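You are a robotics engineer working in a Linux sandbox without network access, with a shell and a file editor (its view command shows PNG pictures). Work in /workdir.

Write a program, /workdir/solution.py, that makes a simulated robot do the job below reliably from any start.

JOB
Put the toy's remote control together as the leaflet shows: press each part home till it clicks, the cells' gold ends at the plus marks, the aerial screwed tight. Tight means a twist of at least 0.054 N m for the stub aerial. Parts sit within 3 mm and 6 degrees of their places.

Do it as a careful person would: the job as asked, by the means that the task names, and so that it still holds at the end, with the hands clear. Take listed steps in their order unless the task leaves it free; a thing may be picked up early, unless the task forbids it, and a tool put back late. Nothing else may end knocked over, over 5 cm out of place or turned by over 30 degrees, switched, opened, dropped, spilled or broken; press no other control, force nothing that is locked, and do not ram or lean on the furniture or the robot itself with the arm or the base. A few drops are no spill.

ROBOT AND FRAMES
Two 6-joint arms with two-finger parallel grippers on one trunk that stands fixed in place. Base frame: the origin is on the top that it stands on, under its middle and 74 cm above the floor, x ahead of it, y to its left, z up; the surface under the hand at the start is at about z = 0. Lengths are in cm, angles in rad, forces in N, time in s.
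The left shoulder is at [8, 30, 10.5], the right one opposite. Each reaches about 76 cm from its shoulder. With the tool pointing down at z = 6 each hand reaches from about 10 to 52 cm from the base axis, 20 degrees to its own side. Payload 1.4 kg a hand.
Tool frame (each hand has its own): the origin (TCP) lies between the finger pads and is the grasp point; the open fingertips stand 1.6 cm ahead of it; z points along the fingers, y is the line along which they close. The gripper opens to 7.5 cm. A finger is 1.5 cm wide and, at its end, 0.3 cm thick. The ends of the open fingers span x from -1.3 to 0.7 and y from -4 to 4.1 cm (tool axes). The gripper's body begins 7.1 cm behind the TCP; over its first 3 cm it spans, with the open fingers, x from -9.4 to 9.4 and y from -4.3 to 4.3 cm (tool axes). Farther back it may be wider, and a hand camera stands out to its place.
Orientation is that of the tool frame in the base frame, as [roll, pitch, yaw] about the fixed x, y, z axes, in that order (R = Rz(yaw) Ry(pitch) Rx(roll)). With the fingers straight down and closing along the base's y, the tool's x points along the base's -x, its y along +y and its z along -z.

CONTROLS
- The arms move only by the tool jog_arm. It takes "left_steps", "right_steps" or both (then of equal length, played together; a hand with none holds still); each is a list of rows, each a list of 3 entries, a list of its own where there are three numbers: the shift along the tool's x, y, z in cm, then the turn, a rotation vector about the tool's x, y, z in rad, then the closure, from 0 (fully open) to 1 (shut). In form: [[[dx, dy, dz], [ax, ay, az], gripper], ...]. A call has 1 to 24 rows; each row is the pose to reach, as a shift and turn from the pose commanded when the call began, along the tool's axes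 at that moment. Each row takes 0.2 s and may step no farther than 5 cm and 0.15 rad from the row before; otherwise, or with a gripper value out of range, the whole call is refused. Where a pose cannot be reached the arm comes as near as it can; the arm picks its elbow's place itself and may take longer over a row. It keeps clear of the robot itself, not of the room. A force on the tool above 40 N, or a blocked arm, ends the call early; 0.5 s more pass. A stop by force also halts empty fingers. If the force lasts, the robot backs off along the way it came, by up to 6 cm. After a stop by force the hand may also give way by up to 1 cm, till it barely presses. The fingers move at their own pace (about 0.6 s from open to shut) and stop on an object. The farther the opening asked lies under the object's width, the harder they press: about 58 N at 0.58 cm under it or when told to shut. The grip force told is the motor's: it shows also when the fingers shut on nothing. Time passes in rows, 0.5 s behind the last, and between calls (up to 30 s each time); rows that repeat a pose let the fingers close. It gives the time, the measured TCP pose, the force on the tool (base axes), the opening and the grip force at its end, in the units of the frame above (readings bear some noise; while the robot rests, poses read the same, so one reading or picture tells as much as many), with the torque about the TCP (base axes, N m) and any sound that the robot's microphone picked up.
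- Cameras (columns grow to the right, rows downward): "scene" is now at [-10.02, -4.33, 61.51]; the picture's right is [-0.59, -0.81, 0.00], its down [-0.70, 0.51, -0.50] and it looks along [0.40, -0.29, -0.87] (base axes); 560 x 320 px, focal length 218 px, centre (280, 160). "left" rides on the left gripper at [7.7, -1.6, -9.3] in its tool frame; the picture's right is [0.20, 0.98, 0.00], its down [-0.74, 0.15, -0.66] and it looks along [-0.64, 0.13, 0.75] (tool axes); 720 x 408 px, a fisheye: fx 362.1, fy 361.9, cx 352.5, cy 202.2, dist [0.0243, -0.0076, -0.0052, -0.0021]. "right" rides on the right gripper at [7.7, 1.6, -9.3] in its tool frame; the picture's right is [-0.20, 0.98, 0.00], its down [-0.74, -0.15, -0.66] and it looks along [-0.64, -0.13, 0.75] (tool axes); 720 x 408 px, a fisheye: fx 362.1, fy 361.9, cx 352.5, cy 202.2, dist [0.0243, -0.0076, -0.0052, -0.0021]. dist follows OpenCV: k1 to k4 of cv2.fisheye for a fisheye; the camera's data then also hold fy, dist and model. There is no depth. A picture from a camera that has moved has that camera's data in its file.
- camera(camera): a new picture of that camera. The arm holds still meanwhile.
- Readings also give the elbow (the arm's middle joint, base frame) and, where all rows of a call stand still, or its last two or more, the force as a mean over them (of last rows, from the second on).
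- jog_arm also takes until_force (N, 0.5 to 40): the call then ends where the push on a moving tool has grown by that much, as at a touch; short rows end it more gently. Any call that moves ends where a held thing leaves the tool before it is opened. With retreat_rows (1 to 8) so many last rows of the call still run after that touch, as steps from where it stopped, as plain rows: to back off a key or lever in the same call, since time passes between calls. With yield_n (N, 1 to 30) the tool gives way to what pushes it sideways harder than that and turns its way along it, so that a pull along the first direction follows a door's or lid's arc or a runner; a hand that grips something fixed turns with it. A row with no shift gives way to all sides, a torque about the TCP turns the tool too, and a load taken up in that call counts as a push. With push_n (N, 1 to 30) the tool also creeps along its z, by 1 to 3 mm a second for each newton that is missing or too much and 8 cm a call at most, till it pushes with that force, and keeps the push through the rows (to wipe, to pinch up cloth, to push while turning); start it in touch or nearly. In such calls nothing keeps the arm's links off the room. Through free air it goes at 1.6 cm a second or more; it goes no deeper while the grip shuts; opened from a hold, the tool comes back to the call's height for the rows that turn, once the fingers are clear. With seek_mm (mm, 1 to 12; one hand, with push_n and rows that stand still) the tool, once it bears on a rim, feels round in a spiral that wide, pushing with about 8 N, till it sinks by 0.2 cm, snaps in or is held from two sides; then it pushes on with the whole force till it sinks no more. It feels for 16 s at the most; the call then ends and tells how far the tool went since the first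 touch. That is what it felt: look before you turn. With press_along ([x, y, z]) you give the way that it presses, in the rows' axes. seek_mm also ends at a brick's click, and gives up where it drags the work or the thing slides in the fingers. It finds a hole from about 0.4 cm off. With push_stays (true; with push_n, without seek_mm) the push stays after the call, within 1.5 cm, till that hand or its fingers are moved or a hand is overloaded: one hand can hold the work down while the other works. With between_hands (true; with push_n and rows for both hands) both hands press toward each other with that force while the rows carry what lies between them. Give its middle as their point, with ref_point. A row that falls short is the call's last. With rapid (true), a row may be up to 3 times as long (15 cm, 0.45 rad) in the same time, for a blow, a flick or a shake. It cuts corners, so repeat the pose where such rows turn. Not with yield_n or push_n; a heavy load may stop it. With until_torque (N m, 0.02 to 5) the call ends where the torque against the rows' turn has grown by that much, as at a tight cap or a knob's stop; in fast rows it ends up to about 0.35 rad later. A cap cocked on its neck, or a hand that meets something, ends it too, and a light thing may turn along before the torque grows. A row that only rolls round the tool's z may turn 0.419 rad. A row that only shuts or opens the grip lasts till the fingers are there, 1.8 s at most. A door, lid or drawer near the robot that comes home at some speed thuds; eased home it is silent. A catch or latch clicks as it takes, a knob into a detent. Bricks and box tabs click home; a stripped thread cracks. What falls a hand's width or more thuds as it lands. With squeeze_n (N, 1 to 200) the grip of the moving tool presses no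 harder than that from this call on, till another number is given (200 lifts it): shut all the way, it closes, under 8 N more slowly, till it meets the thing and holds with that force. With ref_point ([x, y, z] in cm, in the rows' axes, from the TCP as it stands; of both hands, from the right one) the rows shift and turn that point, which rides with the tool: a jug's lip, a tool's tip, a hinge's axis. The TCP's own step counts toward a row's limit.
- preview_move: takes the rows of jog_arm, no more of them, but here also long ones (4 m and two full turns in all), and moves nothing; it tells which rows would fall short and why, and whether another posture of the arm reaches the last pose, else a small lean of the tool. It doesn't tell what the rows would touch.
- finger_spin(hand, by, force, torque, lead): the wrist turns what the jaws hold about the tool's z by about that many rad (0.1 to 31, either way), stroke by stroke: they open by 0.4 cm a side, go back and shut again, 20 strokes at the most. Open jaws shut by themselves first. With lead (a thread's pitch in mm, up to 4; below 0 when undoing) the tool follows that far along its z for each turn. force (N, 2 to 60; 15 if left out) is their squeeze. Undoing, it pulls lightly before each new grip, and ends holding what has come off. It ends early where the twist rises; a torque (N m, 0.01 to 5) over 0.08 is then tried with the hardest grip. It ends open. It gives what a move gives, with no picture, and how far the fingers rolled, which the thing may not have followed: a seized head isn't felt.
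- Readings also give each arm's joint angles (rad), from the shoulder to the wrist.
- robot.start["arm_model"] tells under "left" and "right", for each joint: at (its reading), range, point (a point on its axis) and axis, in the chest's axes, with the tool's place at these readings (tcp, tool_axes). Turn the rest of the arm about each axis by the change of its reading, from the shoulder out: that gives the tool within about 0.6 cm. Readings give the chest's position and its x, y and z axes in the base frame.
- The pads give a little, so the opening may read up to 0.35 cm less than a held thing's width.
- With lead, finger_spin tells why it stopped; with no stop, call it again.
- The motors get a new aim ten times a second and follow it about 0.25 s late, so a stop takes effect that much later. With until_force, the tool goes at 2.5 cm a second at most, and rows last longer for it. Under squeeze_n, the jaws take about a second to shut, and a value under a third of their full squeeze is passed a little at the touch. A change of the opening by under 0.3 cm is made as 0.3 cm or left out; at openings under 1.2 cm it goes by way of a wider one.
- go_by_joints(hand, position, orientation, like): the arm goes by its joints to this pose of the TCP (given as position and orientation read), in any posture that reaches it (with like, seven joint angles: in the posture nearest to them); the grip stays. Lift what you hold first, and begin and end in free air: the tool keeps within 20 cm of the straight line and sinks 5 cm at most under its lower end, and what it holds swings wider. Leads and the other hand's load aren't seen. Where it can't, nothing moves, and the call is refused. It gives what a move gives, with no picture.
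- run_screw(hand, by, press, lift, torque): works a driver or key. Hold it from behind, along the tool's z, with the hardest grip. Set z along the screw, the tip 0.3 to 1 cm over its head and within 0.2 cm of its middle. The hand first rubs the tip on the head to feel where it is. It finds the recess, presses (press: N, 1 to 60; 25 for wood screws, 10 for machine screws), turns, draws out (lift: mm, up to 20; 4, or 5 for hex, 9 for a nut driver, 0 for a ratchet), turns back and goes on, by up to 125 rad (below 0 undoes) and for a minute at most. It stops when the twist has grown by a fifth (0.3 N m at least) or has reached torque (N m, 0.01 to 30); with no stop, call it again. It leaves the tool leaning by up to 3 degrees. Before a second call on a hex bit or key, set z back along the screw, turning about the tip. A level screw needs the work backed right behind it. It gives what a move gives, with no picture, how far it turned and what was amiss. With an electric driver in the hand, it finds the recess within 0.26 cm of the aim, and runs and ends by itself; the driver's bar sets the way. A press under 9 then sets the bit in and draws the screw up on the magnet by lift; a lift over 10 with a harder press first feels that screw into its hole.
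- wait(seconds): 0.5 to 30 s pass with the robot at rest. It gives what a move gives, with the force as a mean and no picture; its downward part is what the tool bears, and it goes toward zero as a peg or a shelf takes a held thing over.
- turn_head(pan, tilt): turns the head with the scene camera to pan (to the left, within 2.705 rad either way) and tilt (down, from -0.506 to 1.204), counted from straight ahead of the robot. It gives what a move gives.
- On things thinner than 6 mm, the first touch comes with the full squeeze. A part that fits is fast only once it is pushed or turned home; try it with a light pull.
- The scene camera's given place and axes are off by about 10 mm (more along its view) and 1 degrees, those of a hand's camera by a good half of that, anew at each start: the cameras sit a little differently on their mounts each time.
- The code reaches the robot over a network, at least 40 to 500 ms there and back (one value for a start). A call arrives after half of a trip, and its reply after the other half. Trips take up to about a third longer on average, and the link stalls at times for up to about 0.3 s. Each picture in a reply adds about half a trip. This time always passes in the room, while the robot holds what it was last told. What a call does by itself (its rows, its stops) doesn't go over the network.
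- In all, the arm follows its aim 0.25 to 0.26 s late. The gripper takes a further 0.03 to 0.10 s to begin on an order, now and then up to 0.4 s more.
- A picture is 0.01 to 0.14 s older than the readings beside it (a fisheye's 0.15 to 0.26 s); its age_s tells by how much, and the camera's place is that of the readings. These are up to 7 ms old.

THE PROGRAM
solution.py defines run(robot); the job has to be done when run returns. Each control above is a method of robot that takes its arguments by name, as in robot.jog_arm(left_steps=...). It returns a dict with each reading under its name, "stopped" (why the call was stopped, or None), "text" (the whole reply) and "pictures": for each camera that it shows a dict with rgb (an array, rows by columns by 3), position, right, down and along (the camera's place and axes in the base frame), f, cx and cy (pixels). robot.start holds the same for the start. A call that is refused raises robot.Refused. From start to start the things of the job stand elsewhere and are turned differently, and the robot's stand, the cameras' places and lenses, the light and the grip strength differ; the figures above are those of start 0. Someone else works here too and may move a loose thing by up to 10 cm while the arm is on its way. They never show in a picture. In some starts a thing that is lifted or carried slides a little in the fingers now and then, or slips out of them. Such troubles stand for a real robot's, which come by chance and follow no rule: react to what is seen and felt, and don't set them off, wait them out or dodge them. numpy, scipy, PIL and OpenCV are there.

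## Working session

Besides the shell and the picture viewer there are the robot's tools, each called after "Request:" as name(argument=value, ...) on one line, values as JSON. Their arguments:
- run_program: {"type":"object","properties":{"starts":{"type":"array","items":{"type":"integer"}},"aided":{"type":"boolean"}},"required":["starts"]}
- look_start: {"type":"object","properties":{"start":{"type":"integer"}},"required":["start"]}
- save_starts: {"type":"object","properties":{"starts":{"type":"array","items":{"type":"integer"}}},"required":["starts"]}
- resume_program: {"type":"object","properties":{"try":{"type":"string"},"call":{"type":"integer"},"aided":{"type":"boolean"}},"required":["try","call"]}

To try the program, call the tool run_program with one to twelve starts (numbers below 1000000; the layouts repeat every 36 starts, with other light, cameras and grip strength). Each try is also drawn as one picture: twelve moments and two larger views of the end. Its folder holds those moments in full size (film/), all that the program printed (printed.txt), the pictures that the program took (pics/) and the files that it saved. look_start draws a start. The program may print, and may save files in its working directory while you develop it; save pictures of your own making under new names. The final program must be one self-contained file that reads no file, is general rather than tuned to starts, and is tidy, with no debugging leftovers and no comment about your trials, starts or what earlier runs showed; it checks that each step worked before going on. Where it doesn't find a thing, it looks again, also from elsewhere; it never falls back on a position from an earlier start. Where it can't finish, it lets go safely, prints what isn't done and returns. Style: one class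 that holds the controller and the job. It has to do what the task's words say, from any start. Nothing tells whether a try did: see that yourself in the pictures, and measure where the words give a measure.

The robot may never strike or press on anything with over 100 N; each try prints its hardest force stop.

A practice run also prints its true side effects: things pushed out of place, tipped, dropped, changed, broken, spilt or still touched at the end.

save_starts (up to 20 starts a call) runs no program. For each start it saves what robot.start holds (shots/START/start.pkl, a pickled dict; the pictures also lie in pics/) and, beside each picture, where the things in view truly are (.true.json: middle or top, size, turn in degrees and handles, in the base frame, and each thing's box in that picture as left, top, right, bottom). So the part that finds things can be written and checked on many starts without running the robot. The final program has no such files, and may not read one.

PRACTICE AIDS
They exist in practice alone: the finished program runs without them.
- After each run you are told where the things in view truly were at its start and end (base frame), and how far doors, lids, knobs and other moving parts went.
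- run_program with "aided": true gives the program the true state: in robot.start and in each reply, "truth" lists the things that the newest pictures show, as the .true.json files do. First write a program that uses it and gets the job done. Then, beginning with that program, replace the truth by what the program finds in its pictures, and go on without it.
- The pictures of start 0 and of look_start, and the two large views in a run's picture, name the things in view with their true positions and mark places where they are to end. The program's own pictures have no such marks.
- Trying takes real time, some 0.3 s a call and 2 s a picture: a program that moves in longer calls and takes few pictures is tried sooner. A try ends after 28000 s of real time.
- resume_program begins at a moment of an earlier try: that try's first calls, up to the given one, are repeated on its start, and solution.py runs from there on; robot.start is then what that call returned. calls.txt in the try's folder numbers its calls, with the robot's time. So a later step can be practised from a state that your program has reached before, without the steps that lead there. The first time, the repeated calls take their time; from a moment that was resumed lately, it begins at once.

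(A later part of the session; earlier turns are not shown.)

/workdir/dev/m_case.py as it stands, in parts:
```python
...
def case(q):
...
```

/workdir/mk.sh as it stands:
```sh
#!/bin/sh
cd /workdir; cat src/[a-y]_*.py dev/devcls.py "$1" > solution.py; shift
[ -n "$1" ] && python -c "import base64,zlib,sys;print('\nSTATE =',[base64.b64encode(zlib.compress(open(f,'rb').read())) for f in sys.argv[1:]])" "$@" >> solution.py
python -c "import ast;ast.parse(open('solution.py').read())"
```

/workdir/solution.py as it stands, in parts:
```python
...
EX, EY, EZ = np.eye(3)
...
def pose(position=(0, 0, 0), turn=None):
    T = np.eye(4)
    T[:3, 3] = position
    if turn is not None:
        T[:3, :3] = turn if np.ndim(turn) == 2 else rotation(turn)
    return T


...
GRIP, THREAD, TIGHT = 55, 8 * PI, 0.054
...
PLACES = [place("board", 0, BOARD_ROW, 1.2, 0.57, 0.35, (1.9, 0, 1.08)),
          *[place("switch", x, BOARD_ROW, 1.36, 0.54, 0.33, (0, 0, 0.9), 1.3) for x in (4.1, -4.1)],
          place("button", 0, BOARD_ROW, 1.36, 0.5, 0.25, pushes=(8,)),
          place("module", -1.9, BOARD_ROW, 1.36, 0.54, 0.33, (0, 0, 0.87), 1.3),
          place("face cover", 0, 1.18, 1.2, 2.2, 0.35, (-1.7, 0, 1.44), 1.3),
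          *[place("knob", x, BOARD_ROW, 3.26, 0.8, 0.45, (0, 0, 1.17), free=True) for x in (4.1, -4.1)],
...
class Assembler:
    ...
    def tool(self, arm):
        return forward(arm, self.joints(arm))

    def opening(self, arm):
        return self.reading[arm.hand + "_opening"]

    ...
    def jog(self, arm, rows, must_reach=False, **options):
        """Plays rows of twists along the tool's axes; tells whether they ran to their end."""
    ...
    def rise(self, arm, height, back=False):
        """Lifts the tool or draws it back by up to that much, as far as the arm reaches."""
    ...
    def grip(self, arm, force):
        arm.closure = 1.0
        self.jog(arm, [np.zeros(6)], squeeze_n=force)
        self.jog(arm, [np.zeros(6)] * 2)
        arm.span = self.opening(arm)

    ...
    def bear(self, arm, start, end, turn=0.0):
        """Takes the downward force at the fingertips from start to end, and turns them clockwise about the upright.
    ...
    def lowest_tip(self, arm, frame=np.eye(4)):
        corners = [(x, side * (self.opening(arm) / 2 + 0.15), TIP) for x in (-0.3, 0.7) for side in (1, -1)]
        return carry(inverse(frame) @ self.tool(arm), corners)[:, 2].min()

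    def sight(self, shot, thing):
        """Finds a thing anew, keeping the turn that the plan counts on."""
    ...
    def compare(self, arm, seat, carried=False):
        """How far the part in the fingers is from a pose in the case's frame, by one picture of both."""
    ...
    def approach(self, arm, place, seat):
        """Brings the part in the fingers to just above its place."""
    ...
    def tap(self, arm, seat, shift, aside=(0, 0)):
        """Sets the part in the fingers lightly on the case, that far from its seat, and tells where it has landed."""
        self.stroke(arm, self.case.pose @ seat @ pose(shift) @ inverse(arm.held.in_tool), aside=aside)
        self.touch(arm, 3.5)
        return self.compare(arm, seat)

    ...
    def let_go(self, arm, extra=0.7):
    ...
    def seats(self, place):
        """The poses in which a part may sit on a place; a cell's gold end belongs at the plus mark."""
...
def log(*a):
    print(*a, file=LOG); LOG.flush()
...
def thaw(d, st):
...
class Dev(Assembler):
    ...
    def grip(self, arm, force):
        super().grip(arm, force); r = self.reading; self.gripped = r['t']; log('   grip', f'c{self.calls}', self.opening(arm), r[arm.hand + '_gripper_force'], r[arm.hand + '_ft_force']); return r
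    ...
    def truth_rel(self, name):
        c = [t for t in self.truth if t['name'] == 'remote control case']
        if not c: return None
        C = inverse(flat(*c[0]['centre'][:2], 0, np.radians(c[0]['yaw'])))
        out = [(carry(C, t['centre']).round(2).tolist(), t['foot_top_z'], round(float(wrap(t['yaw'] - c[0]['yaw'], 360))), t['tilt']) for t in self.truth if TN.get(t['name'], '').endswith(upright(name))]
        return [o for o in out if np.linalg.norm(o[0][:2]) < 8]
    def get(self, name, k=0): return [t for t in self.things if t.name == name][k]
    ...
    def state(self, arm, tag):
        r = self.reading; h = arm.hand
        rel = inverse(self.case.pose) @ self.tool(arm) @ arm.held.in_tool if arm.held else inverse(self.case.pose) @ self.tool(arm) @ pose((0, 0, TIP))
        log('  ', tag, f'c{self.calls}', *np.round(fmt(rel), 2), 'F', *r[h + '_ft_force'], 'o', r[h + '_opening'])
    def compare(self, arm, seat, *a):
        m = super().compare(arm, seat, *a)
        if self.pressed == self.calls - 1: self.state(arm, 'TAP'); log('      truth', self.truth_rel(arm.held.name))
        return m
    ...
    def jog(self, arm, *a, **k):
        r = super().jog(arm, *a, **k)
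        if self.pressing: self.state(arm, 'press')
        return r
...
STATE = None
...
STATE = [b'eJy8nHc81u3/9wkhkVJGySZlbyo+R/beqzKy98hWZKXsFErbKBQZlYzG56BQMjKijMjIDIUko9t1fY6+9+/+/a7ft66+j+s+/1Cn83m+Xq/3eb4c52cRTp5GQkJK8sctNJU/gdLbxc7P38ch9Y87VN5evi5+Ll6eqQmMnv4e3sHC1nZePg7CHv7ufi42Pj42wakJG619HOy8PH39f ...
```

Request:
resume_program(try="098_start313", call=956, aided=true)

```text
start 313: the program ran to its end; ended at 1694 s after 165 calls; force stops 0; side effects: rc door is still touched; picture: runs/099_start313/film.png
truly, at the start (base frame, cm): remote control case middle [32.3, 6.2, 1.7], turned -4.0 degrees; horn button middle [37.1, -27.5, 0.9], turned -15.0 degrees; battery cell middle [16.2, 31.4, 0.7], turned -97.0 degrees; battery cell middle [23.2, 28.0, 0.7], turned -129.0 degrees; circuit board middle [39.9, 28.1, 2.0], turned -86.0 degrees; lever switch middle [26.0, -36.6, 1.0], turned 26.0 degrees; lever switch middle [45.4, -3.3, 1.0], turned -114.0 degrees; radio module middle [16.6, -20.1, 0.5], turned 58.0 degrees; face cover middle [17.8, -0.4, 0.7], turned -85.0 degrees; lever knob middle [28.5, -1.9, 0.6], turned -68.0 degrees; lever knob middle [37.9, -17.6, 0.6], turned 11.0 degrees; stub aerial middle [34.2, 21.0, 4.2], turned -86.0 degrees; battery cover middle [39.4, -9.2, 0.6], turned -175.0 degrees; parts rest middle [36.8, 26.9, 0.8], turned -86.0 degrees; remote control leaflet middle [60.9, -6.9, 13.3], turned -89.0 degrees
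truly, at the end (base frame, cm): remote control case middle [33.8, 6.3, 1.7], turned -33.0 degrees; horn button middle [34.4, 7.3, 2.2], turned 34.0 degrees; battery cell middle [35.2, 3.2, 1.4], turned -33.0 degrees; lever switch middle [31.0, 9.5, 2.7], turned 56.0 degrees; lever switch middle [37.9, 5.1, 2.7], turned 147.0 degrees; face cover middle [34.5, 7.4, 1.9], turned -32.0 degrees; lever knob middle [37.9, 5.1, 3.9], turned -27.0 degrees; lever knob middle [31.0, 9.5, 3.9], turned 102.0 degrees; stub aerial middle [40.2, 3.7, 6.3], turned 36.0 degrees; battery cover middle [32.7, 4.8, 2.7], turned -33.0 degrees; parts rest middle [36.9, 27.0, 0.8], turned -86.0 degrees; remote control leaflet middle [60.9, -6.9, 13.3], turned -89.0 degrees
```

```bash
cd /workdir; grep -v "^ loc\|^ held" runs/099_start313/log.txt | cut -c1-170 | head -70
```

```text
      TRUTH 957 [([0.26, -2.36, 2.3], [1.2, 3.5], 0, 31)]
      TRUTH 960 [([0.09, -6.21, 0.6], [0.0, 1.2], -1, 180)]
STEP 16 battery cover CHECKPOINT 960
      TRUTH 963 [([0.09, -6.21, 0.6], [0.0, 1.2], -1, 180)]
      TRUTH 966 [([0.09, -6.21, 0.6], [0.0, 1.2], -1, 180)]
   tips c966 [-0.2, 0.12, -0.85] [-0.5, -0.0, -0.3]
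      TRUTH 968 [([0.09, -6.21, 0.6], [0.0, 1.2], -1, 180)]
   tips c968 [-0.22, -0.03, -0.85] [-0.1, 0.0, -0.2]
      TRUTH 970 [([0.09, -6.21, 0.6], [0.0, 1.2], -1, 180)]
   tips c970 [-0.12, 0.08, -0.82] [-0.3, 0.1, -0.2]
   touch c972 -0.29 -1.86 1.87 -179.71 -0.16 0.28 F -0.7 0.8 4.0 o 0.0
   press c973 -0.36 -1.92 1.73 -179.69 0.18 0.17 F -1.1 -0.4 9.7 o 0.0
   press c974 -0.26 -1.87 1.89 -179.36 -0.08 0.06 F -0.8 1.4 3.2 o 0.0
   TROUBLE c976 the battery cover does not sit home
      at fasten:2428 < fit_part:2473
      TRUTH 980 [([0.09, -6.21, 0.6], [0.0, 1.2], -1, 180)]
      TRUTH 984 [([0.09, -6.21, 0.6], [0.0, 1.2], -1, 180)]
      TRUTH 986 [([0.09, -6.21, 0.6], [0.0, 1.2], -1, 180)]
   shoved c993 right [([0.01, -6.27, 0.6], [0.0, 1.2], -1, 180)]
      TRUTH 997 [([0.01, -6.27, 0.6], [0.0, 1.2], -1, 180)]
      TRUTH 999 [([0.01, -6.27, 0.6], [0.0, 1.2], -1, 180)]
   shoved c1007 left [([-0.33, -6.29, 0.6], [0.0, 1.2], -2, 180)]
      TRUTH 1011 [([-0.33, -6.29, 0.6], [0.0, 1.2], -2, 180)]
      TRUTH 1013 [([-0.33, -6.29, 0.6], [0.0, 1.2], -2, 180)]
   shoved c1019 left [([-0.33, -6.29, 0.6], [0.0, 1.2], -2, 180)]
      TRUTH 1023 [([-0.33, -6.29, 0.6], [0.0, 1.2], -2, 180)]
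      TRUTH 1026 [([-0.33, -6.29, 0.6], [0.0, 1.2], -2, 180)]
   tips c1026 [-0.08, 0.04, -1.1] [-0.3, 0.2, -0.3]
   touch c1028 -0.26 -1.9 1.82 -179.91 -0.22 0.28 F -0.2 0.3 3.6 o 0.0
   press c1029 -0.38 -1.94 1.69 -179.95 0.02 0.39 F 0.8 0.1 10.3 o 0.0
   press c1030 -0.31 -1.9 1.82 -179.81 -0.34 0.28 F -1.7 -1.7 1.5 o 0.0
   TROUBLE c1032 the battery cover does not sit home
      at fasten:2428 < fit_part:2473
      TRUTH 1037 [([-0.33, -6.29, 0.6], [0.0, 1.2], -2, 180)]
      TRUTH 1041 [([-0.33, -6.29, 0.6], [0.0, 1.2], -2, 180)]
      TRUTH 1043 [([-0.33, -6.29, 0.6], [0.0, 1.2], -2, 180)]
   shoved c1050 right [([-0.41, -6.35, 0.6], [0.0, 1.2], -2, 180)]
      TRUTH 1054 [([-0.41, -6.35, 0.6], [0.0, 1.2], -2, 180)]
      TRUTH 1056 [([-0.41, -6.35, 0.6], [0.0, 1.2], -2, 180)]
   shoved c1064 left [([-0.91, -6.31, 0.6], [0.0, 1.2], -2, 180)]
      TRUTH 1068 [([-0.91, -6.31, 0.6], [0.0, 1.2], -2, 180)]
      TRUTH 1071 [([-0.91, -6.31, 0.6], [0.0, 1.2], -2, 180)]
   shoved c1077 left [([-0.91, -6.31, 0.6], [0.0, 1.2], -2, 180)]
      TRUTH 1080 [([-0.91, -6.31, 0.6], [0.0, 1.2], -2, 180)]
      TRUTH 1084 [([-0.91, -6.31, 0.6], [0.0, 1.2], -2, 180)]
   tips c1084 [0.21, 0.19, -1.14] [-0.2, 0.0, 0.2]
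      TRUTH 1086 [([-0.91, -6.31, 0.6], [0.0, 1.2], -2, 180)]
   tips c1086 [0.16, -0.04, -0.93] [-0.1, 0.1, 0.3]
      TRUTH 1088 [([-0.91, -6.31, 0.6], [0.0, 1.2], -2, 180)]
   tips c1088 [0.08, -0.09, -0.8] [-0.2, 0.1, -0.2]
   touch c1089 -0.12 -2.01 1.88 179.82 -0.13 60.42 F -0.3 -0.2 3.3 o 0.0
   press c1090 -0.16 -2.02 1.76 179.81 -0.14 60.59 F -0.2 0.7 11.0 o 0.0
   press c1091 -0.01 -1.82 1.88 179.78 -0.88 60.45 F -0.5 0.8 2.6 o 0.0
   TROUBLE c1093 the battery cover does not sit home
      at fasten:2428 < fit_part:2473
      TRUTH 1097 [([-0.91, -6.31, 0.6], [0.0, 1.2], -2, 180)]
      TRUTH 1099 [([-0.91, -6.31, 0.6], [0.0, 1.2], -2, 180)]
   plan c1099 ('battery cover', 'left', (1.2035034737332613), (2.700930678544597e-08), None)
      TRUTH 1102 [([-0.91, -6.31, 0.6], [0.0, 1.2], -2, 180)]
      TRUTH 1105 [([-0.91, -6.31, 0.6], [0.0, 1.2], -2, 180)]
   touch c1107 -3.88 -6.43 0.22 -179.75 12.08 177.75 F -1.0 1.8 5.6 o 2.98
   floor c1107 -0.04090859958465054
   grip c1112 2.24 54.9 [0.8, -0.5, -0.8]
   hold c1112 [0.01, -0.01, -0.1] [0.0, 0.1, -0.1]
      TRUTH 1115 [([-0.03, -2.16, 6.7], [6.1, 7.4], 1, 180)]
   miss c1115 [-0.01, 0.29, 0.43] [-0.9, 0.8, -0.1]
      TRUTH 1117 [([0.12, -1.83, 4.1], [3.4, 4.8], 1, 179)]
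   miss c1117 [-0.12, 0.03, 0.24] [0.2, -0.0, 0.3]
      TRUTH 1119 [([0.12, -1.83, 3.3], [2.6, 3.9], 1, 179)]
   miss c1119 [-0.1, -0.02, 0.4] [0.1, 0.1, 0.3]
```

```bash
cd /workdir && grep -n "def set_opening" -A22 src/*.py | cut -d- -f3- ; grep -n "def jog" -A42 src/*.py | cut -d- -f3-; grep -n "def grip" -A16 src/*.py | cut -d- -f3-; grep -n "def grasps" -A22 src/b_parts.py
```

```text
src/e_motion.py:255:    def set_opening(self, arm, opening):
        arm.closure = float(np.clip(1 - opening / 7.5, 0, 1))
        return self.jog(arm, [np.zeros(6)])

    def grip(self, arm, force):
        arm.closure = 1.0
        self.jog(arm, [np.zeros(6)], squeeze_n=force)
        self.jog(arm, [np.zeros(6)] * 2)
        arm.span = self.opening(arm)
src/e_motion.py:131:    def jog(self, arm, rows, must_reach=False, **options):
        """Plays rows of twists along the tool's axes; tells whether they ran to their end."""
        reply = self.call("jog_arm", **self.steps(arm, rows), **options)
        self.busy, short, lost = arm, "out of reach" in reply["text"], "left the tool" in str(reply["stopped"])
        for hand in self.arms.values():
            if hand.held is not None and hand.closure == 1 and (lost or self.empty(hand)):
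                raise RuntimeError(f"the {hand.held.name} has slipped out")
        if short and must_reach:
            raise RuntimeError("a pose is out of reach")
        return not (short or reply["stopped"])

    def play(self, arm, path, stride=3.5, **options):
        """Follows a dense path of true joint angles that begins where the arm is."""
        poses = forward(arm, path - arm.bias)
        start, rows = poses[0], paced(poses, stride)
        while rows:
            if not self.jog(arm, [offset(start, row) for row in rows[:24]], **options):
                return False
            start, rows = rows[:24][-1], rows[24:]
        return True

    def move(self, arm, goal, stride=2.0, within=0.25, **options):
        """Moves the tool straight to a pose and corrects what the readings show it has missed."""
        for _ in range(4):
            miss = offset(self.tool(arm), goal)
            count = int(max(np.linalg.norm(miss[:3]), 20 * np.linalg.norm(miss[3:]))) + 1
            path = backward(arm, glide(self.tool(arm), goal, count))
            if leeway(arm, path).min() < -0.01:
                raise RuntimeError("a pose is out of reach")
            if not self.play(arm, np.vstack([self.joints(arm), path]), stride, **options):
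                return False
            miss = offset(self.tool(arm), goal)
            if np.linalg.norm(miss[:3]) < within and np.linalg.norm(miss[3:]) < 0.03:
                break
        return True

    def rise(self, arm, height, back=False):
        """Lifts the tool or draws it back by up to that much, as far as the arm reaches."""
        for _ in range(2):
            start = self.tool(arm)
            lifts = glide(start, within_reach(arm, withdrawn(start, height, back)), 12)
            count = int(np.cumprod(leeway(arm, backward(arm, lifts)) > 0).sum())
            if not count or self.move(arm, lifts[count - 1], within=0.6):
src/e_motion.py:259:    def grip(self, arm, force):
        arm.closure = 1.0
        self.jog(arm, [np.zeros(6)], squeeze_n=force)
        self.jog(arm, [np.zeros(6)] * 2)
        arm.span = self.opening(arm)
155:def grasps(width, spots, tip, yaws=(0, PI), pitches=(0, -0.2, 0.2, -0.4, 0.4, -0.6, 0.6), ground=0.0, spare=1.6):
156-    """Ways to hold a part; spots are x and cost, ground is the height of what lies under the open fingertips."""
157-    return [Rec(tool=grasp(x, tip, yaw, pitch), width=width, cost=cost + 3 * abs(pitch), ground=ground, spare=spare,
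158-                feels=True) for x, cost in spots for yaw in yaws for pitch in pitches]
159-
160-
161-def slanted(hold, slant, opening):
162-    """A hold leant sideways, so that one fingertip stands that much higher than the other."""
163-    tips = pose(carry(hold.tool, (0.05, 0, TIP)))
164-    lift = max(0, hold.ground + 0.05 + 0.6 * abs(slant) - tips[2, 3])
165-    lean = pose(turn=slant / opening * np.cross(EZ, hold.tool[:3, 1]))
166-    return shifted(tips @ lean @ inverse(tips) @ hold.tool, lift * EZ)
167-
168-
169-ROUND = np.arange(12) * PI / 6
170-GRASPS = {
171-    "case": grasps(6.2, [(0, 0), (2.5, 0.5), (-2.5, 0.5)], 0.3),
172-    "board": grasps(1.79, [(1.9, 0)], 0.4, ground=0.16, spare=0.75)
173-    + grasps(1.62, [(1.85, 4)], 0.35, (PI / 2, -PI / 2), ground=0.16),
174-    "switch": grasps(2.0, [(0, 0)], 0.28, ROUND[::3]),
175-    "button": grasps(1.16, [(0, 0)], 0.9, ROUND),
176-    "module": grasps(2.6, [(0, 0)], 0.28),
177-    "face cover": grasps(3.8, [(0, 0)], 0.7),
```

```bash
cd /workdir && cat > dev/x_rel.py <<'E'


EXTRA = 0.32
class Exp(Dev):
    def snap(self, arm):
        shot = super().snap(arm); log('      TRUTH', self.calls, self.opening(arm), self.truth_rel('battery cover')); return shot
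def run(robot):
    import base64, zlib
    states = [pickle.loads(zlib.decompress(base64.b64decode(s)))['state'] for s in STATE]
    d = thaw(Exp.__new__(Exp), states[0]); d.robot = robot
    arm, part, place = d.busy, d.get('battery cover'), PLACES[-1]
    try:
        seat = max(d.seats(place), key=lambda seat: np.sum((d.case.pose @ seat)[:3, :3] * (d.tool(arm) @ part.in_tool)[:3, :3]))
        for dx in (0.15, 0.1, 0.2, -0.55, -0.45, 0.1, -0.5, -0.2):
            d.let_go(arm, EXTRA); log('RELEASED'); d.snap(arm)
            d.grip(arm, GRIP)
            if arm.span < 0.5: d.snap(arm); break
            arm.held, part.holder = part, arm.hand
            for k in range(4):
                miss = d.tap(arm, seat, (dx, 0.15 if k == 0 or miss[2] < 1.15 else -0.15, place.rim) @ seat[:3, :3], -0.8 * d.case.pose[:2, 1])
                if miss[2] < 1.0 and abs(miss[1]) < 0.12: break
    except Enough: log('ENOUGH')
    except Exception: log(traceback.format_exc()); print('CRASH')
    log('END', d.calls)
E
./mk.sh dev/x_rel.py runs/098_start313/snap954.pkl; wc solution.py
```

```text
  2735  17969 204680 solution.py
```

Request:
resume_program(try="098_start313", call=954, aided=true)

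```text
start 313: the program ran to its end; ended at 1453 s after 5 calls; force stops 0; side effects: rc door is still touched; picture: runs/100_start313/film.png
truly, at the start (base frame, cm): remote control case middle [32.3, 6.2, 1.7], turned -4.0 degrees; horn button middle [37.1, -27.5, 0.9], turned -15.0 degrees; battery cell middle [16.2, 31.4, 0.7], turned -97.0 degrees; battery cell middle [23.2, 28.0, 0.7], turned -129.0 degrees; circuit board middle [39.9, 28.1, 2.0], turned -86.0 degrees; lever switch middle [26.0, -36.6, 1.0], turned 26.0 degrees; lever switch middle [45.4, -3.3, 1.0], turned -114.0 degrees; radio module middle [16.6, -20.1, 0.5], turned 58.0 degrees; face cover middle [17.8, -0.4, 0.7], turned -85.0 degrees; lever knob middle [28.5, -1.9, 0.6], turned -68.0 degrees; lever knob middle [37.9, -17.6, 0.6], turned 11.0 degrees; stub aerial middle [34.2, 21.0, 4.2], turned -86.0 degrees; battery cover middle [39.4, -9.2, 0.6], turned -175.0 degrees; parts rest middle [36.8, 26.9, 0.8], turned -86.0 degrees; remote control leaflet middle [60.9, -6.9, 13.3], turned -89.0 degrees
truly, at the end (base frame, cm): remote control case middle [33.1, 6.8, 1.7], turned -34.0 degrees; horn button middle [33.7, 7.7, 2.2], turned 33.0 degrees; battery cell middle [34.4, 3.6, 1.4], turned -34.0 degrees; circuit board middle [33.7, 7.7, 1.7], turned -34.0 degrees; lever switch middle [37.1, 5.4, 2.7], turned 146.0 degrees; face cover middle [33.7, 7.8, 1.9], turned -33.0 degrees; lever knob middle [37.1, 5.5, 3.9], turned -28.0 degrees; lever knob middle [30.3, 10.0, 3.9], turned 101.0 degrees; stub aerial middle [39.4, 4.0, 6.3], turned 35.0 degrees; battery cover middle [31.8, 4.6, 2.3], turned -35.0 degrees; parts rest middle [36.9, 27.0, 0.8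], turned -86.0 degrees; remote control leaflet middle [60.9, -6.9, 13.3], turned -89.0 degrees; core pin holder middle [31.0, 76.5, 1.0], turned -90.0 degrees
```

```bash
cd /workdir; grep "TRUTH\|RELEASED\|grip\|Error\|END" runs/100_start313/log.txt | cut -c1-150 | head -70
```

```text
RELEASED
      TRUTH 956 2.59 [([0.21, -2.27, 2.3], [1.2, 3.5], 0, 31)]
   grip c958 0.0 42.3 [-0.1, -0.1, 1.9]
      TRUTH 959 0.0 [([0.15, -2.55, 2.3], [1.3, 3.3], -1, 18)]
END 959
```

```bash
cd /workdir && cat > dev/x_rel.py <<'E'


class Exp(Dev):
    def snap(self, arm):
        shot = super().snap(arm); log('      TRUTH', self.calls, self.opening(arm), self.truth_rel('battery cover')); return shot
def run(robot):
    import base64, zlib
    states = [pickle.loads(zlib.decompress(base64.b64decode(s)))['state'] for s in STATE]
    d = thaw(Exp.__new__(Exp), states[0]); d.robot = robot
    arm, part, place = d.busy, d.get('battery cover'), PLACES[-1]
    try:
        seat = max(d.seats(place), key=lambda seat: np.sum((d.case.pose @ seat)[:3, :3] * (d.tool(arm) @ part.in_tool)[:3, :3]))
        lean = pose(seat[:3, 3] + 0.7 * EZ, -0.08 * EX) @ pose(-seat[:3, 3] - 0.7 * EZ)
        for dx in (0.15, 0.1, 0.2, -0.55, -0.45, 0.1, -0.5, -0.2):
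            for k in range(4):
                miss = d.tap(arm, lean @ seat, (dx, 0.15 if k == 0 or miss[2] < 1.15 else -0.15, place.rim) @ seat[:3, :3], -0.8 * d.case.pose[:2, 1])
                if miss[2] < 1.0 and abs(miss[1]) < 0.15: break
            d.let_go(arm, 0.45); log('RELEASED'); d.snap(arm)
            d.grip(arm, GRIP)
            if arm.span < 0.5: d.snap(arm); break
            arm.held, part.holder = part, arm.hand
    except Enough: log('ENOUGH')
    except Exception: log(traceback.format_exc()); print('CRASH')
    log('END', d.calls)
E
./mk.sh dev/x_rel.py runs/098_start313/snap954.pkl; wc solution.py
```

```text
  2735  17986 204761 solution.py
```

Request:
resume_program(try="098_start313", call=954, aided=true)

```text
start 313: the program ran to its end; ended at 1458 s after 8 calls; force stops 0; side effects: none; picture: runs/101_start313/film.png
truly, at the start (base frame, cm): remote control case middle [32.3, 6.2, 1.7], turned -4.0 degrees; horn button middle [37.1, -27.5, 0.9], turned -15.0 degrees; battery cell middle [16.2, 31.4, 0.7], turned -97.0 degrees; battery cell middle [23.2, 28.0, 0.7], turned -129.0 degrees; circuit board middle [39.9, 28.1, 2.0], turned -86.0 degrees; lever switch middle [26.0, -36.6, 1.0], turned 26.0 degrees; lever switch middle [45.4, -3.3, 1.0], turned -114.0 degrees; radio module middle [16.6, -20.1, 0.5], turned 58.0 degrees; face cover middle [17.8, -0.4, 0.7], turned -85.0 degrees; lever knob middle [28.5, -1.9, 0.6], turned -68.0 degrees; lever knob middle [37.9, -17.6, 0.6], turned 11.0 degrees; stub aerial middle [34.2, 21.0, 4.2], turned -86.0 degrees; battery cover middle [39.4, -9.2, 0.6], turned -175.0 degrees; parts rest middle [36.8, 26.9, 0.8], turned -86.0 degrees; remote control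 leaflet middle [60.9, -6.9, 13.3], turned -89.0 degrees
truly, at the end (base frame, cm): remote control case middle [33.3, 7.4, 1.7], turned -31.0 degrees; horn button middle [34.0, 8.3, 2.2], turned 35.0 degrees; battery cell middle [30.0, 7.2, 1.3], turned -31.0 degrees; battery cell middle [34.8, 4.3, 1.3], turned -31.0 degrees; lever switch middle [37.5, 6.2, 2.7], turned 148.0 degrees; face cover middle [34.0, 8.4, 1.9], turned -31.0 degrees; lever knob middle [37.5, 6.2, 3.9], turned -26.0 degrees; lever knob middle [30.4, 10.4, 3.9], turned 104.0 degrees; stub aerial middle [39.8, 4.9, 6.3], turned 37.0 degrees; battery cover middle [30.1, 1.6, 0.6], turned -32.0 degrees; parts rest middle [36.9, 27.0, 0.8], turned -86.0 degrees; remote control leaflet middle [60.9, -6.9, 13.3], turned -89.0 degrees; core pin holder middle [31.0, 76.5, 1.0], turned -90.0 degrees
```

```bash
cd /workdir; grep "TRUTH\|RELEASED\|grip\|Error\|END\|miss" runs/101_start313/log.txt | cut -c1-150 | head -70
```

```text
      TRUTH 957 2.3 [([0.29, -1.86, 2.7], [1.8, 3.6], 0, 8)]
   miss c957 [-0.17, 0.02, 0.7] [-1.9, 0.2, -0.1]
RELEASED
      TRUTH 959 2.78 [([0.35, -3.38, 1.7], [0.4, 3.0], 0, 42)]
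   grip c961 0.0 42.3 [-1.3, -1.0, 0.2]
      TRUTH 962 0.0 [([0.24, -6.62, 0.6], [0.0, 1.2], -1, 180)]
END 962
```

```bash
cd /workdir && cat > dev/x_rel.py <<'E'


class Exp(Dev):
    def snap(self, arm):
        shot = super().snap(arm); c = [t for t in self.truth if t['name'] == 'remote control case']
        log('      TRUTH', self.calls, self.opening(arm), self.truth_rel('battery cover'), [(t['centre'], t['yaw']) for t in c]); return shot
def run(robot):
    import base64, zlib
    states = [pickle.loads(zlib.decompress(base64.b64decode(s)))['state'] for s in STATE]
    d = thaw(Exp.__new__(Exp), states[0]); d.robot = robot
    arm, part, place = d.busy, d.get('battery cover'), PLACES[-1]
    try:
        seat = max(d.seats(place), key=lambda seat: np.sum((d.case.pose @ seat)[:3, :3] * (d.tool(arm) @ part.in_tool)[:3, :3]))
        for way in (0.35, -0.7, 0.35, -0.35, 0.7, -0.35):
            R = d.tool(arm)[:3, :3]
            step = R.T @ d.case.pose[:3, 0] * way
            d.jog(arm, [np.r_[step * s, 0, 0, 0] for s in (0.25, 0.5, 0.75, 1, 1)], True, push_n=2.5, press_along=(-R[2]).tolist())
            d.state(arm, f'rub {way}'); d.compare(arm, seat)
        d.let_go(arm, 0.45); log('RELEASED'); d.snap(arm)
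    except Enough: log('ENOUGH')
    except Exception: log(traceback.format_exc()); print('CRASH')
    log('END', d.calls)
E
./mk.sh dev/x_rel.py runs/098_start313/snap954.pkl; wc solution.py
```

```text
  2733  17968 204674 solution.py
```

Request:
resume_program(try="098_start313", call=954, aided=true)

```text
start 313: the program ran to its end; ended at 1463 s after 14 calls; force stops 0; side effects: rc face is still touched; rc door is still touched; picture: runs/102_start313/film.png
truly, at the start (base frame, cm): remote control case middle [32.3, 6.2, 1.7], turned -4.0 degrees; horn button middle [37.1, -27.5, 0.9], turned -15.0 degrees; battery cell middle [16.2, 31.4, 0.7], turned -97.0 degrees; battery cell middle [23.2, 28.0, 0.7], turned -129.0 degrees; circuit board middle [39.9, 28.1, 2.0], turned -86.0 degrees; lever switch middle [26.0, -36.6, 1.0], turned 26.0 degrees; lever switch middle [45.4, -3.3, 1.0], turned -114.0 degrees; radio module middle [16.6, -20.1, 0.5], turned 58.0 degrees; face cover middle [17.8, -0.4, 0.7], turned -85.0 degrees; lever knob middle [28.5, -1.9, 0.6], turned -68.0 degrees; lever knob middle [37.9, -17.6, 0.6], turned 11.0 degrees; stub aerial middle [34.2, 21.0, 4.2], turned -86.0 degrees; battery cover middle [39.4, -9.2, 0.6], turned -175.0 degrees; parts rest middle [36.8, 26.9, 0.8], turned -86.0 degrees; remote control leaflet middle [60.9, -6.9, 13.3], turned -89.0 degrees
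truly, at the end (base frame, cm): remote control case middle [33.1, 6.8, 1.7], turned -33.0 degrees; lever switch middle [37.1, 5.5, 2.7], turned 146.0 degrees; face cover middle [33.8, 7.8, 1.9], turned -33.0 degrees; lever knob middle [37.2, 5.5, 3.9], turned -28.0 degrees; lever knob middle [30.3, 10.0, 3.9], turned 101.0 degrees; stub aerial middle [39.4, 4.0, 6.3], turned 35.0 degrees; battery cover middle [32.2, 5.0, 2.5], turned -33.0 degrees; parts rest middle [36.9, 27.0, 0.8], turned -86.0 degrees; remote control leaflet middle [60.9, -6.9, 13.3], turned -89.0 degrees; core pin holder middle [31.0, 76.5, 1.0], turned -90.0 degrees
```

```bash
cd /workdir; grep "TRUTH\|RELEASED\|grip\|Error\|END\|miss\|rub\|held" runs/102_start313/log.txt | cut -c1-150 | head -70
```

```text
   rub 0.35 c955 0.17 -1.88 1.75 -0.02 0.14 179.99 F -0.1 1.2 2.9 o 2.3
      TRUTH 956 2.3 [([0.29, -1.86, 2.6], [1.7, 3.4], 0, 4)] [([33.0, 6.7, 1.7], -34.0)]
 held 956 battery cover () q0.94 s0.58 n224 d [-0.03, 0.0, 0.01] [-0.4, -0.4, -0.1] open 2.3
   miss c956 [-0.1, -0.04, 0.52] [0.2, -0.2, 0.1]
   rub -0.7 c957 -0.16 -1.86 1.67 0.25 -0.25 -179.7 F 0.3 0.1 4.1 o 2.3
      TRUTH 958 2.3 [([0.29, -1.86, 2.6], [1.7, 3.4], 0, 4)] [([33.0, 6.7, 1.7], -34.0)]
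 held 958 battery cover () q0.92 s0.59 n233 d [0.0, -0.0, -0.01] [0.2, 0.0, -0.0] open 2.3
   miss c958 [-0.1, -0.03, 0.53] [0.1, -0.3, 0.1]
   rub 0.35 c959 0.3 -1.9 1.74 0.08 -0.25 179.89 F -0.7 0.1 2.8 o 2.3
      TRUTH 960 2.3 [([0.29, -1.86, 2.6], [1.7, 3.4], 0, 4)] [([33.0, 6.7, 1.7], -34.0)]
 held 960 battery cover () q0.92 s0.58 n214 d [-0.0, -0.0, 0.0] [-0.0, 0.0, 0.0] open 2.3
   miss c960 [-0.1, -0.03, 0.54] [0.1, -0.3, 0.1]
   rub -0.35 c961 -0.13 -1.89 1.74 0.03 -0.29 -179.84 F 0.8 0.5 4.5 o 2.3
      TRUTH 962 2.3 [([0.29, -1.86, 2.6], [1.7, 3.4], 0, 3)] [([33.0, 6.7, 1.7], -34.0)]
 held 962 battery cover () q0.92 s0.58 n216 d [0.01, 0.0, -0.01] [-0.1, -0.0, -0.0] open 2.3
   miss c962 [-0.11, -0.03, 0.54] [0.1, -0.3, 0.0]
   rub 0.7 c963 0.39 -1.89 1.71 0.13 -0.29 179.87 F -1.5 0.0 3.3 o 2.3
      TRUTH 964 2.3 [([0.29, -1.86, 2.6], [1.7, 3.4], 0, 3)] [([33.0, 6.7, 1.7], -34.0)]
 held 964 battery cover () q0.95 s0.58 n228 d [-0.0, 0.0, 0.01] [-0.1, 0.0, -0.0] open 2.3
   miss c964 [-0.1, -0.04, 0.52] [0.1, -0.2, 0.1]
   rub -0.35 c965 0.05 -1.88 1.72 0.14 -0.22 -179.83 F -0.7 -0.1 3.6 o 2.3
      TRUTH 966 2.3 [([0.29, -1.86, 2.6], [1.7, 3.4], 0, 3)] [([33.0, 6.7, 1.7], -34.0)]
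 held 966 battery cover () q0.95 s0.58 n227 d [-0.01, -0.0, -0.0] [0.1, 0.0, 0.0] open 2.3
   miss c966 [-0.1, -0.04, 0.52] [-0.0, -0.2, 0.1]
RELEASED
      TRUTH 968 2.82 [([0.23, -2.0, 2.5], [1.5, 3.6], 0, 19)] [([33.1, 6.8, 1.7], -33.0)]
END 968
```

```bash
cd /workdir && cat > dev/x_rel.py <<'E'


class Exp(Dev):
    def snap(self, arm):
        shot = super().snap(arm); c = [t for t in self.truth if t['name'] == 'remote control case']
        log('      TRUTH', self.calls, self.opening(arm), self.truth_rel('battery cover'), 'tips', round(self.lowest_tip(arm, self.case.pose), 2)); return shot
def run(robot):
    import base64, zlib
    states = [pickle.loads(zlib.decompress(base64.b64decode(s)))['state'] for s in STATE]
    d = thaw(Exp.__new__(Exp), states[0]); d.robot = robot
    arm, part, place = d.busy, d.get('battery cover'), PLACES[-1]
    try:
        seat = max(d.seats(place), key=lambda seat: np.sum((d.case.pose @ seat)[:3, :3] * (d.tool(arm) @ part.in_tool)[:3, :3]))
        for dx in (0.15, 0.1, 0.2, -0.55, -0.45, 0.1, -0.5, -0.2):
            d.bear(arm, 0, 6); d.state(arm, 'rub bear'); d.sight(d.snap(arm), d.case)
            d.let_go(arm, 0.45); log('RELEASED'); d.state(arm, 'rub open'); d.sight(d.snap(arm), d.case); d.snap(arm)
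            d.grip(arm, GRIP)
            d.bear(arm, 6, 0)
            if arm.span < 0.5: d.snap(arm); break
            arm.held, part.holder = part, arm.hand
            d.rise(arm, 4.5); d.approach(arm, place, seat)
            for k in range(4):
                miss = d.tap(arm, seat, (dx, 0.15 if k == 0 or miss[2] < 1.15 else -0.15, place.rim) @ seat[:3, :3], -0.8 * d.case.pose[:2, 1])
                if miss[2] < 1.0 and abs(miss[1]) < 0.12: break
    except Enough: log('ENOUGH')
    except Exception: log(traceback.format_exc()); print('CRASH')
    log('END', d.calls)
E
./mk.sh dev/x_rel.py runs/098_start313/snap954.pkl; wc solution.py; for r in 097_start304 089_start274 098_start317 098_start313 078_start197; do sed -n '/STEP 16/,$p' runs/$r/log.txt | grep -m1 "hold c"; done
```

```text
  2738  18004 205027 solution.py
   hold c916 [-0.03, -0.07, -0.05] [-0.1, 0.3, -0.1]
   hold c1283 [-0.08, 0.01, -0.21] [0.2, 0.1, -0.1]
   hold c893 [-0.02, -0.06, -0.01] [-0.4, -0.1, -0.0]
   hold c940 [0.01, -0.01, 0.12] [0.1, -0.2, -0.1]
   hold c882 [0.1, 0.01, -0.0] [0.1, -0.2, -0.0]
```

Request:
resume_program(try="098_start313", call=954, aided=true)

```text
start 313: the program ran to its end; ended at 1457 s after 9 calls; force stops 1, the hardest at 40 N; side effects: none; picture: runs/103_start313/film.png
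truly, at the start (base frame, cm): remote control case middle [32.3, 6.2, 1.7], turned -4.0 degrees; horn button middle [37.1, -27.5, 0.9], turned -15.0 degrees; battery cell middle [16.2, 31.4, 0.7], turned -97.0 degrees; battery cell middle [23.2, 28.0, 0.7], turned -129.0 degrees; circuit board middle [39.9, 28.1, 2.0], turned -86.0 degrees; lever switch middle [26.0, -36.6, 1.0], turned 26.0 degrees; lever switch middle [45.4, -3.3, 1.0], turned -114.0 degrees; radio module middle [16.6, -20.1, 0.5], turned 58.0 degrees; face cover middle [17.8, -0.4, 0.7], turned -85.0 degrees; lever knob middle [28.5, -1.9, 0.6], turned -68.0 degrees; lever knob middle [37.9, -17.6, 0.6], turned 11.0 degrees; stub aerial middle [34.2, 21.0, 4.2], turned -86.0 degrees; battery cover middle [39.4, -9.2, 0.6], turned -175.0 degrees; parts rest middle [36.8, 26.9, 0.8], turned -86.0 degrees; remote control leaflet middle [60.9, -6.9, 13.3], turned -89.0 degrees
truly, at the end (base frame, cm): remote control case middle [33.5, 7.6, 1.7], turned -32.0 degrees; horn button middle [34.1, 8.6, 2.2], turned 33.0 degrees; battery cell middle [30.1, 7.4, 1.3], turned -32.0 degrees; battery cell middle [34.8, 4.5, 1.4], turned -32.0 degrees; lever switch middle [37.6, 6.4, 2.7], turned 147.0 degrees; face cover middle [34.1, 8.6, 1.9], turned -32.0 degrees; lever knob middle [37.6, 6.4, 3.9], turned -27.0 degrees; stub aerial middle [39.9, 5.0, 6.3], turned 36.0 degrees; battery cover middle [31.3, 3.8, 0.6], turned -32.0 degrees; parts rest middle [36.9, 27.0, 0.8], turned -86.0 degrees; remote control leaflet middle [60.9, -6.9, 13.3], turned -89.0 degrees; core pin holder middle [31.0, 76.5, 1.0], turned -90.0 degrees
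```

```bash
cd /workdir; grep "TRUTH\|RELEASED\|grip\|Error\|END\|miss\|rub" runs/103_start313/log.txt | cut -c1-150 | head -90
```

```text
   rub bear c955 -0.02 -1.92 1.61 0.08 -0.03 179.87 F -2.0 -2.0 8.2 o 2.3
      TRUTH 956 2.3 [([0.2, -1.91, 2.6], [1.7, 3.4], 0, 4)] tips 2.34
RELEASED
   rub open c957 3.2 -2.05 2.47 -179.33 -1.09 0.73 F -0.6 -0.3 8.5 o 2.78
      TRUTH 958 2.78 [([0.1, -3.55, 1.6], [0.2, 3.0], 1, 45)] tips 2.45
      TRUTH 959 2.78 [([0.21, -3.72, 1.4], [0.0, 2.9], 1, 45)] tips 2.46
   grip c961 0.0 0.1 [0.2, 0.1, 0.7]
      TRUTH 963 0.0 [([0.15, -4.39, 0.6], [0.0, 1.2], 0, 0)] tips 2.45
END 963
```

```bash
cd /workdir && cat dev/replay.py; cat dev/base.py | head -40; nproc
```

```text
exec(open('/workdir/dev/lib.py').read())
for _f in [''.join(open(f).read() for f in sorted(glob.glob('/workdir/src/[e-y]_*.py')))]: exec(compile(_f,'cls','exec'))
exec(open('/workdir/dev/devcls.py').read().replace("open('log.txt', 'w')","sys.stdout").split('class Dev')[0])
class Off(Assembler):
    def trace(s,*a): pass
    def get(s,n,k=0): return [t for t in s.things if t.name==n][k]
def rundir(run):
    r,s=str(run).split(':'); return f'/workdir/runs/{int(r):03d}_start{s}'
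def snaps(d): return sorted(int(os.path.basename(f)[4:-4]) for f in glob.glob(d+'/snap*.pkl'))
def picfile(d,i):
    P=sorted((int(os.path.basename(f).split('_')[0]),f) for f in glob.glob(d+'/pics/*.png') if 'scene' not in f); S=snaps(d)
    C=[int(l.split()[0]) for l in open(d+'/calls.txt') if l.split()[-1]=='camera']
    if set(S)<=set(C): return sorted((int(os.path.basename(f).split('_')[0]),f) for f in glob.glob(d+'/pics/*.png'))[C.index(i)-len(C)][1]
    return P[S.index(i)-len(S)][1]
def load(run,i):
    d=rundir(run); D=pickle.load(open(f'{d}/snap{i:03d}.pkl','rb')); a=thaw(Off.__new__(Off),D['state']); h=D['hand']
    D['picture']['rgb']=cv2.imread(picfile(d,i))[:,:,::-1].copy()
    a.call=lambda *x,**k:dict(pictures={h:D['picture']}); a.D=D
    return a,a.snap(a.arms[h])
def state(run,k): return thaw(Off.__new__(Off),pickle.load(open(f'{rundir(run)}/state{k}.pkl','rb')))
def layout(s):
    f='/workdir/dev/layouts.json'
    if os.path.exists(f): return json.load(open(f))[s%36]
    seen={}
    for c in ['scene','right','left']:
        for t in json.load(open(f'/workdir/shots/{s%36}/pics/000_{c}.true.json'))['things']: seen[(t['name'],tuple(t['centre']))]=t
    return list(seen.values())
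def world(s):
    st=pickle.load(open(f'/workdir/shots/{s}/start.pkl','rb')); a=Off(Rec(start=st)); a.call=lambda *x,**k:dict(pictures=st['pictures'])
    for arm in a.arms.values(): arm.caution=0
    for t in sorted(layout(s),key=lambda t:'rest' not in t['name']):
        th=[k for k in a.things if k.name==TN.get(t['name']) and k.pose is None]
        if th: th=th[0]; th.pose=flat(*t['centre'][:2],t['centre'][2] if th.name=='cell' else a.support(th,t['centre'][:2]).height,np.radians(t['yaw'])); th.truth=t; th.trust=1.3
    a.things=[t for t in a.things if t.pose is not None]
    a.shots=a.photograph_room()[:1]; a.calibrate_head(a.shots); a.map_room(a.shots)
    return a
def truth_rel(self, name):
    c = [t for t in self.truth if t['name'] == 'remote control case']
    if not c: return None
    C = inverse(flat(*c[0]['centre'][:2], 0, np.radians(c[0]['yaw'])))
    out = [(carry(C, t['centre']).round(2).tolist(), t['foot_top_z'], round(float(wrap(t['yaw'] - c[0]['yaw'], 360))), t['tilt']) for t in self.truth if TN.get(t['name'], '').endswith(upright(name))]
    return [o for o in out if np.linalg.norm(o[0][:2]) < 8]
import numpy as np, cv2, pickle, time
from scipy.spatial.transform import Rotation as Rot

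def rv(v): return Rot.from_rotvec(np.asarray(v,float)).as_matrix()
def vr(R): return Rot.from_matrix(R).as_rotvec()
def unit(v):
    v=np.asarray(v,float); return v/np.linalg.norm(v)
def Rz(a): return rv([0,0,a])
def Ry(a): return rv([0,a,0])
def Rx(a): return rv([a,0,0])
DOWN=np.diag([-1.,1,-1])
def rod(a,t):
    K=np.array([[0,-a[2],a[1]],[a[2],0,-a[0]],[-a[1],a[0],0]])
    return np.eye(3)+np.sin(t)*K+(1-np.cos(t))*K@K
class Arm:
    IDX=[0,1,3,4,5,6]
    def __init__(s,m,chest):
        I=s.IDX
        s.q0=np.array(m['at'])[I]; s.lim=np.array(m['range'])[I]+[0.02,-0.02]
        s.pt=np.array(m['point'])[I]+chest; a=np.array(m['axis'])[I]; s.ax=a/np.linalg.norm(a,axis=1)[:,None]
        s.p0=np.array(m['tcp'])+chest; U,_,V=np.linalg.svd(np.array(m['tool_axes']).T); s.R0=U@V
    def fk(s,q,full=False):
        R=np.eye(3); t=np.zeros(3); P=[];A=[]
        for i in range(6):
            P.append(R@s.pt[i]+t); A.append(R@s.ax[i])
            Q=rod(s.ax[i],q[i]-s.q0[i])
            t=t+R@(s.pt[i]-Q@s.pt[i]); R=R@Q
        p=R@s.p0+t
        if full: return p,R@s.R0,np.array(P),np.array(A)
        return p,R@s.R0
    def ik(s,p,R,q=None,it=40):
        if q is None:
            q=np.array([np.arctan2(p[1]-s.pt[0,1],p[0]-s.pt[0,0])*s.ax[0,2],0.2,1.6,1.0,1.57,0])
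            w=vr(s.fk(q)[1].T@R); _,Rc,_,A=s.fk(q,True)
            q[5]=np.clip(w[2]*(A[5]@Rc[:,2]),-2,2)
        q=np.array(q,float)
        for _ in range(it):
            pc,Rc,P,A=s.fk(q,True)
            e=np.r_[p-pc,20*vr(R@Rc.T)]
            if e@e<1e-5: break
2
```

```bash
cd /workdir && grep -n "^def fit" -A62 src/c_vision.py; grep -n "^def belief" -A10 src/*.py; sed -n 60,118p src/b_parts.py
```

```text
168:def fit(views, T, prior, spans=(6, 4, 2.5, 1.5)):
169-    """Fits a body's pose in the camera's frame to its edges; each view is a shot, the solids and what else is there."""
170-    for span in spans:
171-        matches = []
172-        for shot, solids, others in views:
173-            edges = visible_edges(shot, solids, T, others, np.linalg.norm(T[:3, 3]) * 2.5 / shot.lens.focal[0])
174-            if len(edges.points) >= 8:
175-                shift, sure = match(shot, edges, span)
176-                matches.append((shot.lens, edges, edges.pixels + shift[:, None] * edges.normals, sure))
177-        if not matches:
178-            return Rec(pose=T, information=np.zeros((6, 6)), quality=0.0, count=0)
179-        sure = np.concatenate([m[3] for m in matches])
180-        for _ in range(4):
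181-            misses, slopes = map(np.concatenate, zip(*[edge_equations(m[0], T, m[1], m[2]) for m in matches]))
182-            weights = sure / (1 + (misses / (span / 3)) ** 2)
183-            weights *= min(1.0, 60 / (weights.sum() + 1e-9)) / 0.4 ** 2
184-            information = slopes.T @ (slopes * weights[:, None])
185-            pull = slopes.T @ (weights * misses) + prior.information @ offset(prior.pose, T)
186-            T = nudge(T, -np.linalg.solve(information + prior.information, pull))
187-    contrast = np.concatenate([m[1].contrast for m in matches])
188-    found = (abs(misses) < 1.0) & (sure > 0.25)
189-    return Rec(pose=T, information=information, quality=found[contrast].sum() / (contrast.sum() + 5), count=found.sum())
190-
191-
192-def blobs(shot, colours, least):
193-    """The pixels of each patch of these colours."""
194-    mask = ((sum(shot.odds[colour] for colour in colours) > 0.5) & ~shot.hidden).astype(np.uint8)
195-    joined = cv2.morphologyEx(mask, cv2.MORPH_CLOSE, np.ones((3, 3), np.uint8))
196-    count, labels, stats, _ = cv2.connectedComponentsWithStats(joined)
197-    return [np.argwhere(labels == k)[:, ::-1] for k in range(1, count) if stats[k, cv2.CC_STAT_AREA] >= least]
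198-
199-
200-# ---------------------------------------------------------------- the room
201-
202-GROUND = np.dstack(np.meshgrid(np.arange(-40, 125), np.arange(-115, 100), [0], indexing="ij")).astype(float)
203-
204-
205-def box_solid(T, low, high):
206-    return moved(T, [block(*np.add(low, high)[:2] / 2, *np.subtract(high, low)[:2], low[2], high[2], DARK)])[0]
207-
208-
209-def ground_view(shot):
210-    """For each cell of the ground: 1 where the picture shows bare table, -1 where something else, 0 where nothing."""
211-    points = carry(inverse(shot.camera), GROUND)
212-    rows, columns, shown = look_up(shot, project(shot.lens, points))
213-    return (2 * shot.odds[TABLE, rows, columns] - 1) * (shown & (points[..., 2] > 1))
214-
215-
216-def table_frame(bare):
217-    """The middle of the table top, with x pointing away from the robot, and its half sizes."""
218-    mask = cv2.morphologyEx((bare > 0.2).astype(np.uint8), cv2.MORPH_OPEN, np.ones((4, 4), np.uint8))
219-    _, labels, stats, _ = cv2.connectedComponentsWithStats(mask)
220-    areas = stats[:, cv2.CC_STAT_AREA]
221-    cells = GROUND[(mask > 0) & (areas[labels] > 60)][:, :2]
222-    middle, size, angle = cv2.minAreaRect(cells.astype(np.float32))
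223-    yaw = wrap(np.radians(angle) + PI / 2 * (size[0] > size[1]), PI)
224-    return flat(*middle, 0, yaw), np.sort(size) / 2 + 0.5
225-
226-
227-def leaflet_frame(bare, ahead):
228-    """The middle of the leaflet's foot, with x pointing to its back: an edge 42 cm long with bare table around it."""
229-    offsets = np.dstack(np.meshgrid(np.arange(-28, 29), np.arange(-28, 29), [0], indexing="ij"))
230-    found = []
src/c_vision.py:153:def belief(T, sigmas, axes=None):
src/c_vision.py-154-    """A pose with its information matrix; the sigmas are along the axes (columns), else along its own."""
src/c_vision.py-155-    turn = np.kron(np.eye(2), np.eye(3) if axes is None else axes.T @ T[:3, :3])
src/c_vision.py-156-    return Rec(pose=T, information=turn.T @ np.diag(1 / np.square(sigmas)) @ turn)
src/c_vision.py-157-
src/c_vision.py-158-
src/c_vision.py-159-def edge_equations(lens, T, edges, targets):
src/c_vision.py-160-    """The edges' distances from their targets and how these change as T is nudged."""
src/c_vision.py-161-    seen = carry(T, edges.points)
src/c_vision.py-162-    pixels = project(lens, seen)
src/c_vision.py-163-    slopes = np.stack([((project(lens, seen + 1e-3 * axis) - pixels) * edges.normals).sum(1) * 1e3
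            rod(0, 0, 0.2, 1.21, 2.66, STEEL)]


def face_solids():
    solids = [block(0, 0, 15, 3.8, 0, 1.44, ORANGE), disc(6.83, 0, 0.27, 1.44)]
    solids += [disc(x, 0, 0.62, 1.44) for x in (-4.1, 0, 4.1)]
    for side in (1, -1):
        arrow = side * np.array([(1.51, 0), (1.02, 0.26), (1.02, -0.26)])
        solids += [prism(arrow + (4.1, 0), 1.44, 1.445, DARK), prism(arrow[:, ::-1] - (4.1, 0), 1.44, 1.445, DARK)]
    return solids


def aerial_solids():
    return [rod(0, 0, 0.666, 0, 1.34, DARK), rod(0, 0, 0.666, 1.34, 1.89, DARK, 0.35),
            rod(0, 0, 0.317, 1.89, 6.48, DARK, 0.228), rod(0, 0, 0.224, 6.48, 6.58, RED, 0.324),
            rod(0, 0, 0.324, 6.58, 6.95, RED), rod(0, 0, 0.324, 6.95, 7.2, RED, 0.18)]


def cell_solids():
    return moved(pose(turn=PI / 2 * EY), [rod(0, 0, 0.68, -2.5, 0.86, GREEN), rod(0, 0, 0.695, 0.86, 2.5, GOLD)])


def finger_solids(opening):
    """Both fingers in the tool's frame; each ring is z, the far x, the inner y and the outer y."""
    rings = [(1.44, -0.4, -0.02, 0.275), (-1.21, -2.87, 0.08, 0.74), (-6.16, -6.7, 0.39, 2.8)]
    solids = []
    for side in (1, -1):
        loops = [[(x, side * (opening / 2 + y), z)
                  for x, y in ((0.72, inner), (0.72, outer), (far, outer), (far, inner))]
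                 for z, far, inner, outer in rings]
        solids += [loft(a, b, DARK) for a, b in zip(loops, loops[1:])]
    return solids


def kind(solids, colours, period=2 * PI, stand=0.0):
    """A kind of part: it looks the same after a turn by period (0: any), and stand is its z when on the table."""
    low, high = bounds(solids)
    return Rec(solids=solids, colours=colours, period=period, stand=stand, low=low, high=high, middle=(low + high) / 2,
               lift=max(4.5, high[2] + 1), frame=np.eye(4))


KINDS = {
    "case": kind(case_solids(), [NAVY, ORANGE]),
    "rest": kind([block(0, 0, 16, 12.4, REST_TOP - 0.02, REST_TOP, PALE)], [PALE], PI),
    "board": kind(board_solids(), [GREEN]),
    "switch": kind(switch_solids(block(0, 0, 2, 2, 0.9, 0.902, PALE)), [PALE], PI / 2),
    "button": kind([rod(0, 0, 0.815, 0, 0.54, RED), rod(0, 0, 0.58, 0.54, 1.58, RED),
                    rod(0, 0, 0.58, 1.58, 1.8, RED, 0.46)], [RED], 0),
    "module": kind([block(0, 0, 1.3, 2.6, 0, 0.87, SKY)], [SKY], PI),
    "face cover": kind(face_solids(), [ORANGE]),
    "knob": kind([rod(0, 0, 0.75, 0, 0.97, DARK), rod(0, 0, 0.75, 0.97, 1.17, STEEL, 0.61)], [DARK], 0),
    "aerial": kind(aerial_solids(), [DARK], 0),
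    "cell": kind(cell_solids(), [GREEN, GOLD], stand=CELL_RADIUS),
    "battery cover": kind([block(0, 0, 15, 2.35, 0, 1.19, NAVY)], [NAVY], PI),
}
KINDS["case"].high[2] = 1.75
SURE, LEVEL = 1.05, 0.05
LARGE = ["case", "rest", "face cover", "battery cover"]
SMALL = ["board", "aerial", "module", "button"] + 2 * ["cell", "lying switch", "knob"]
```

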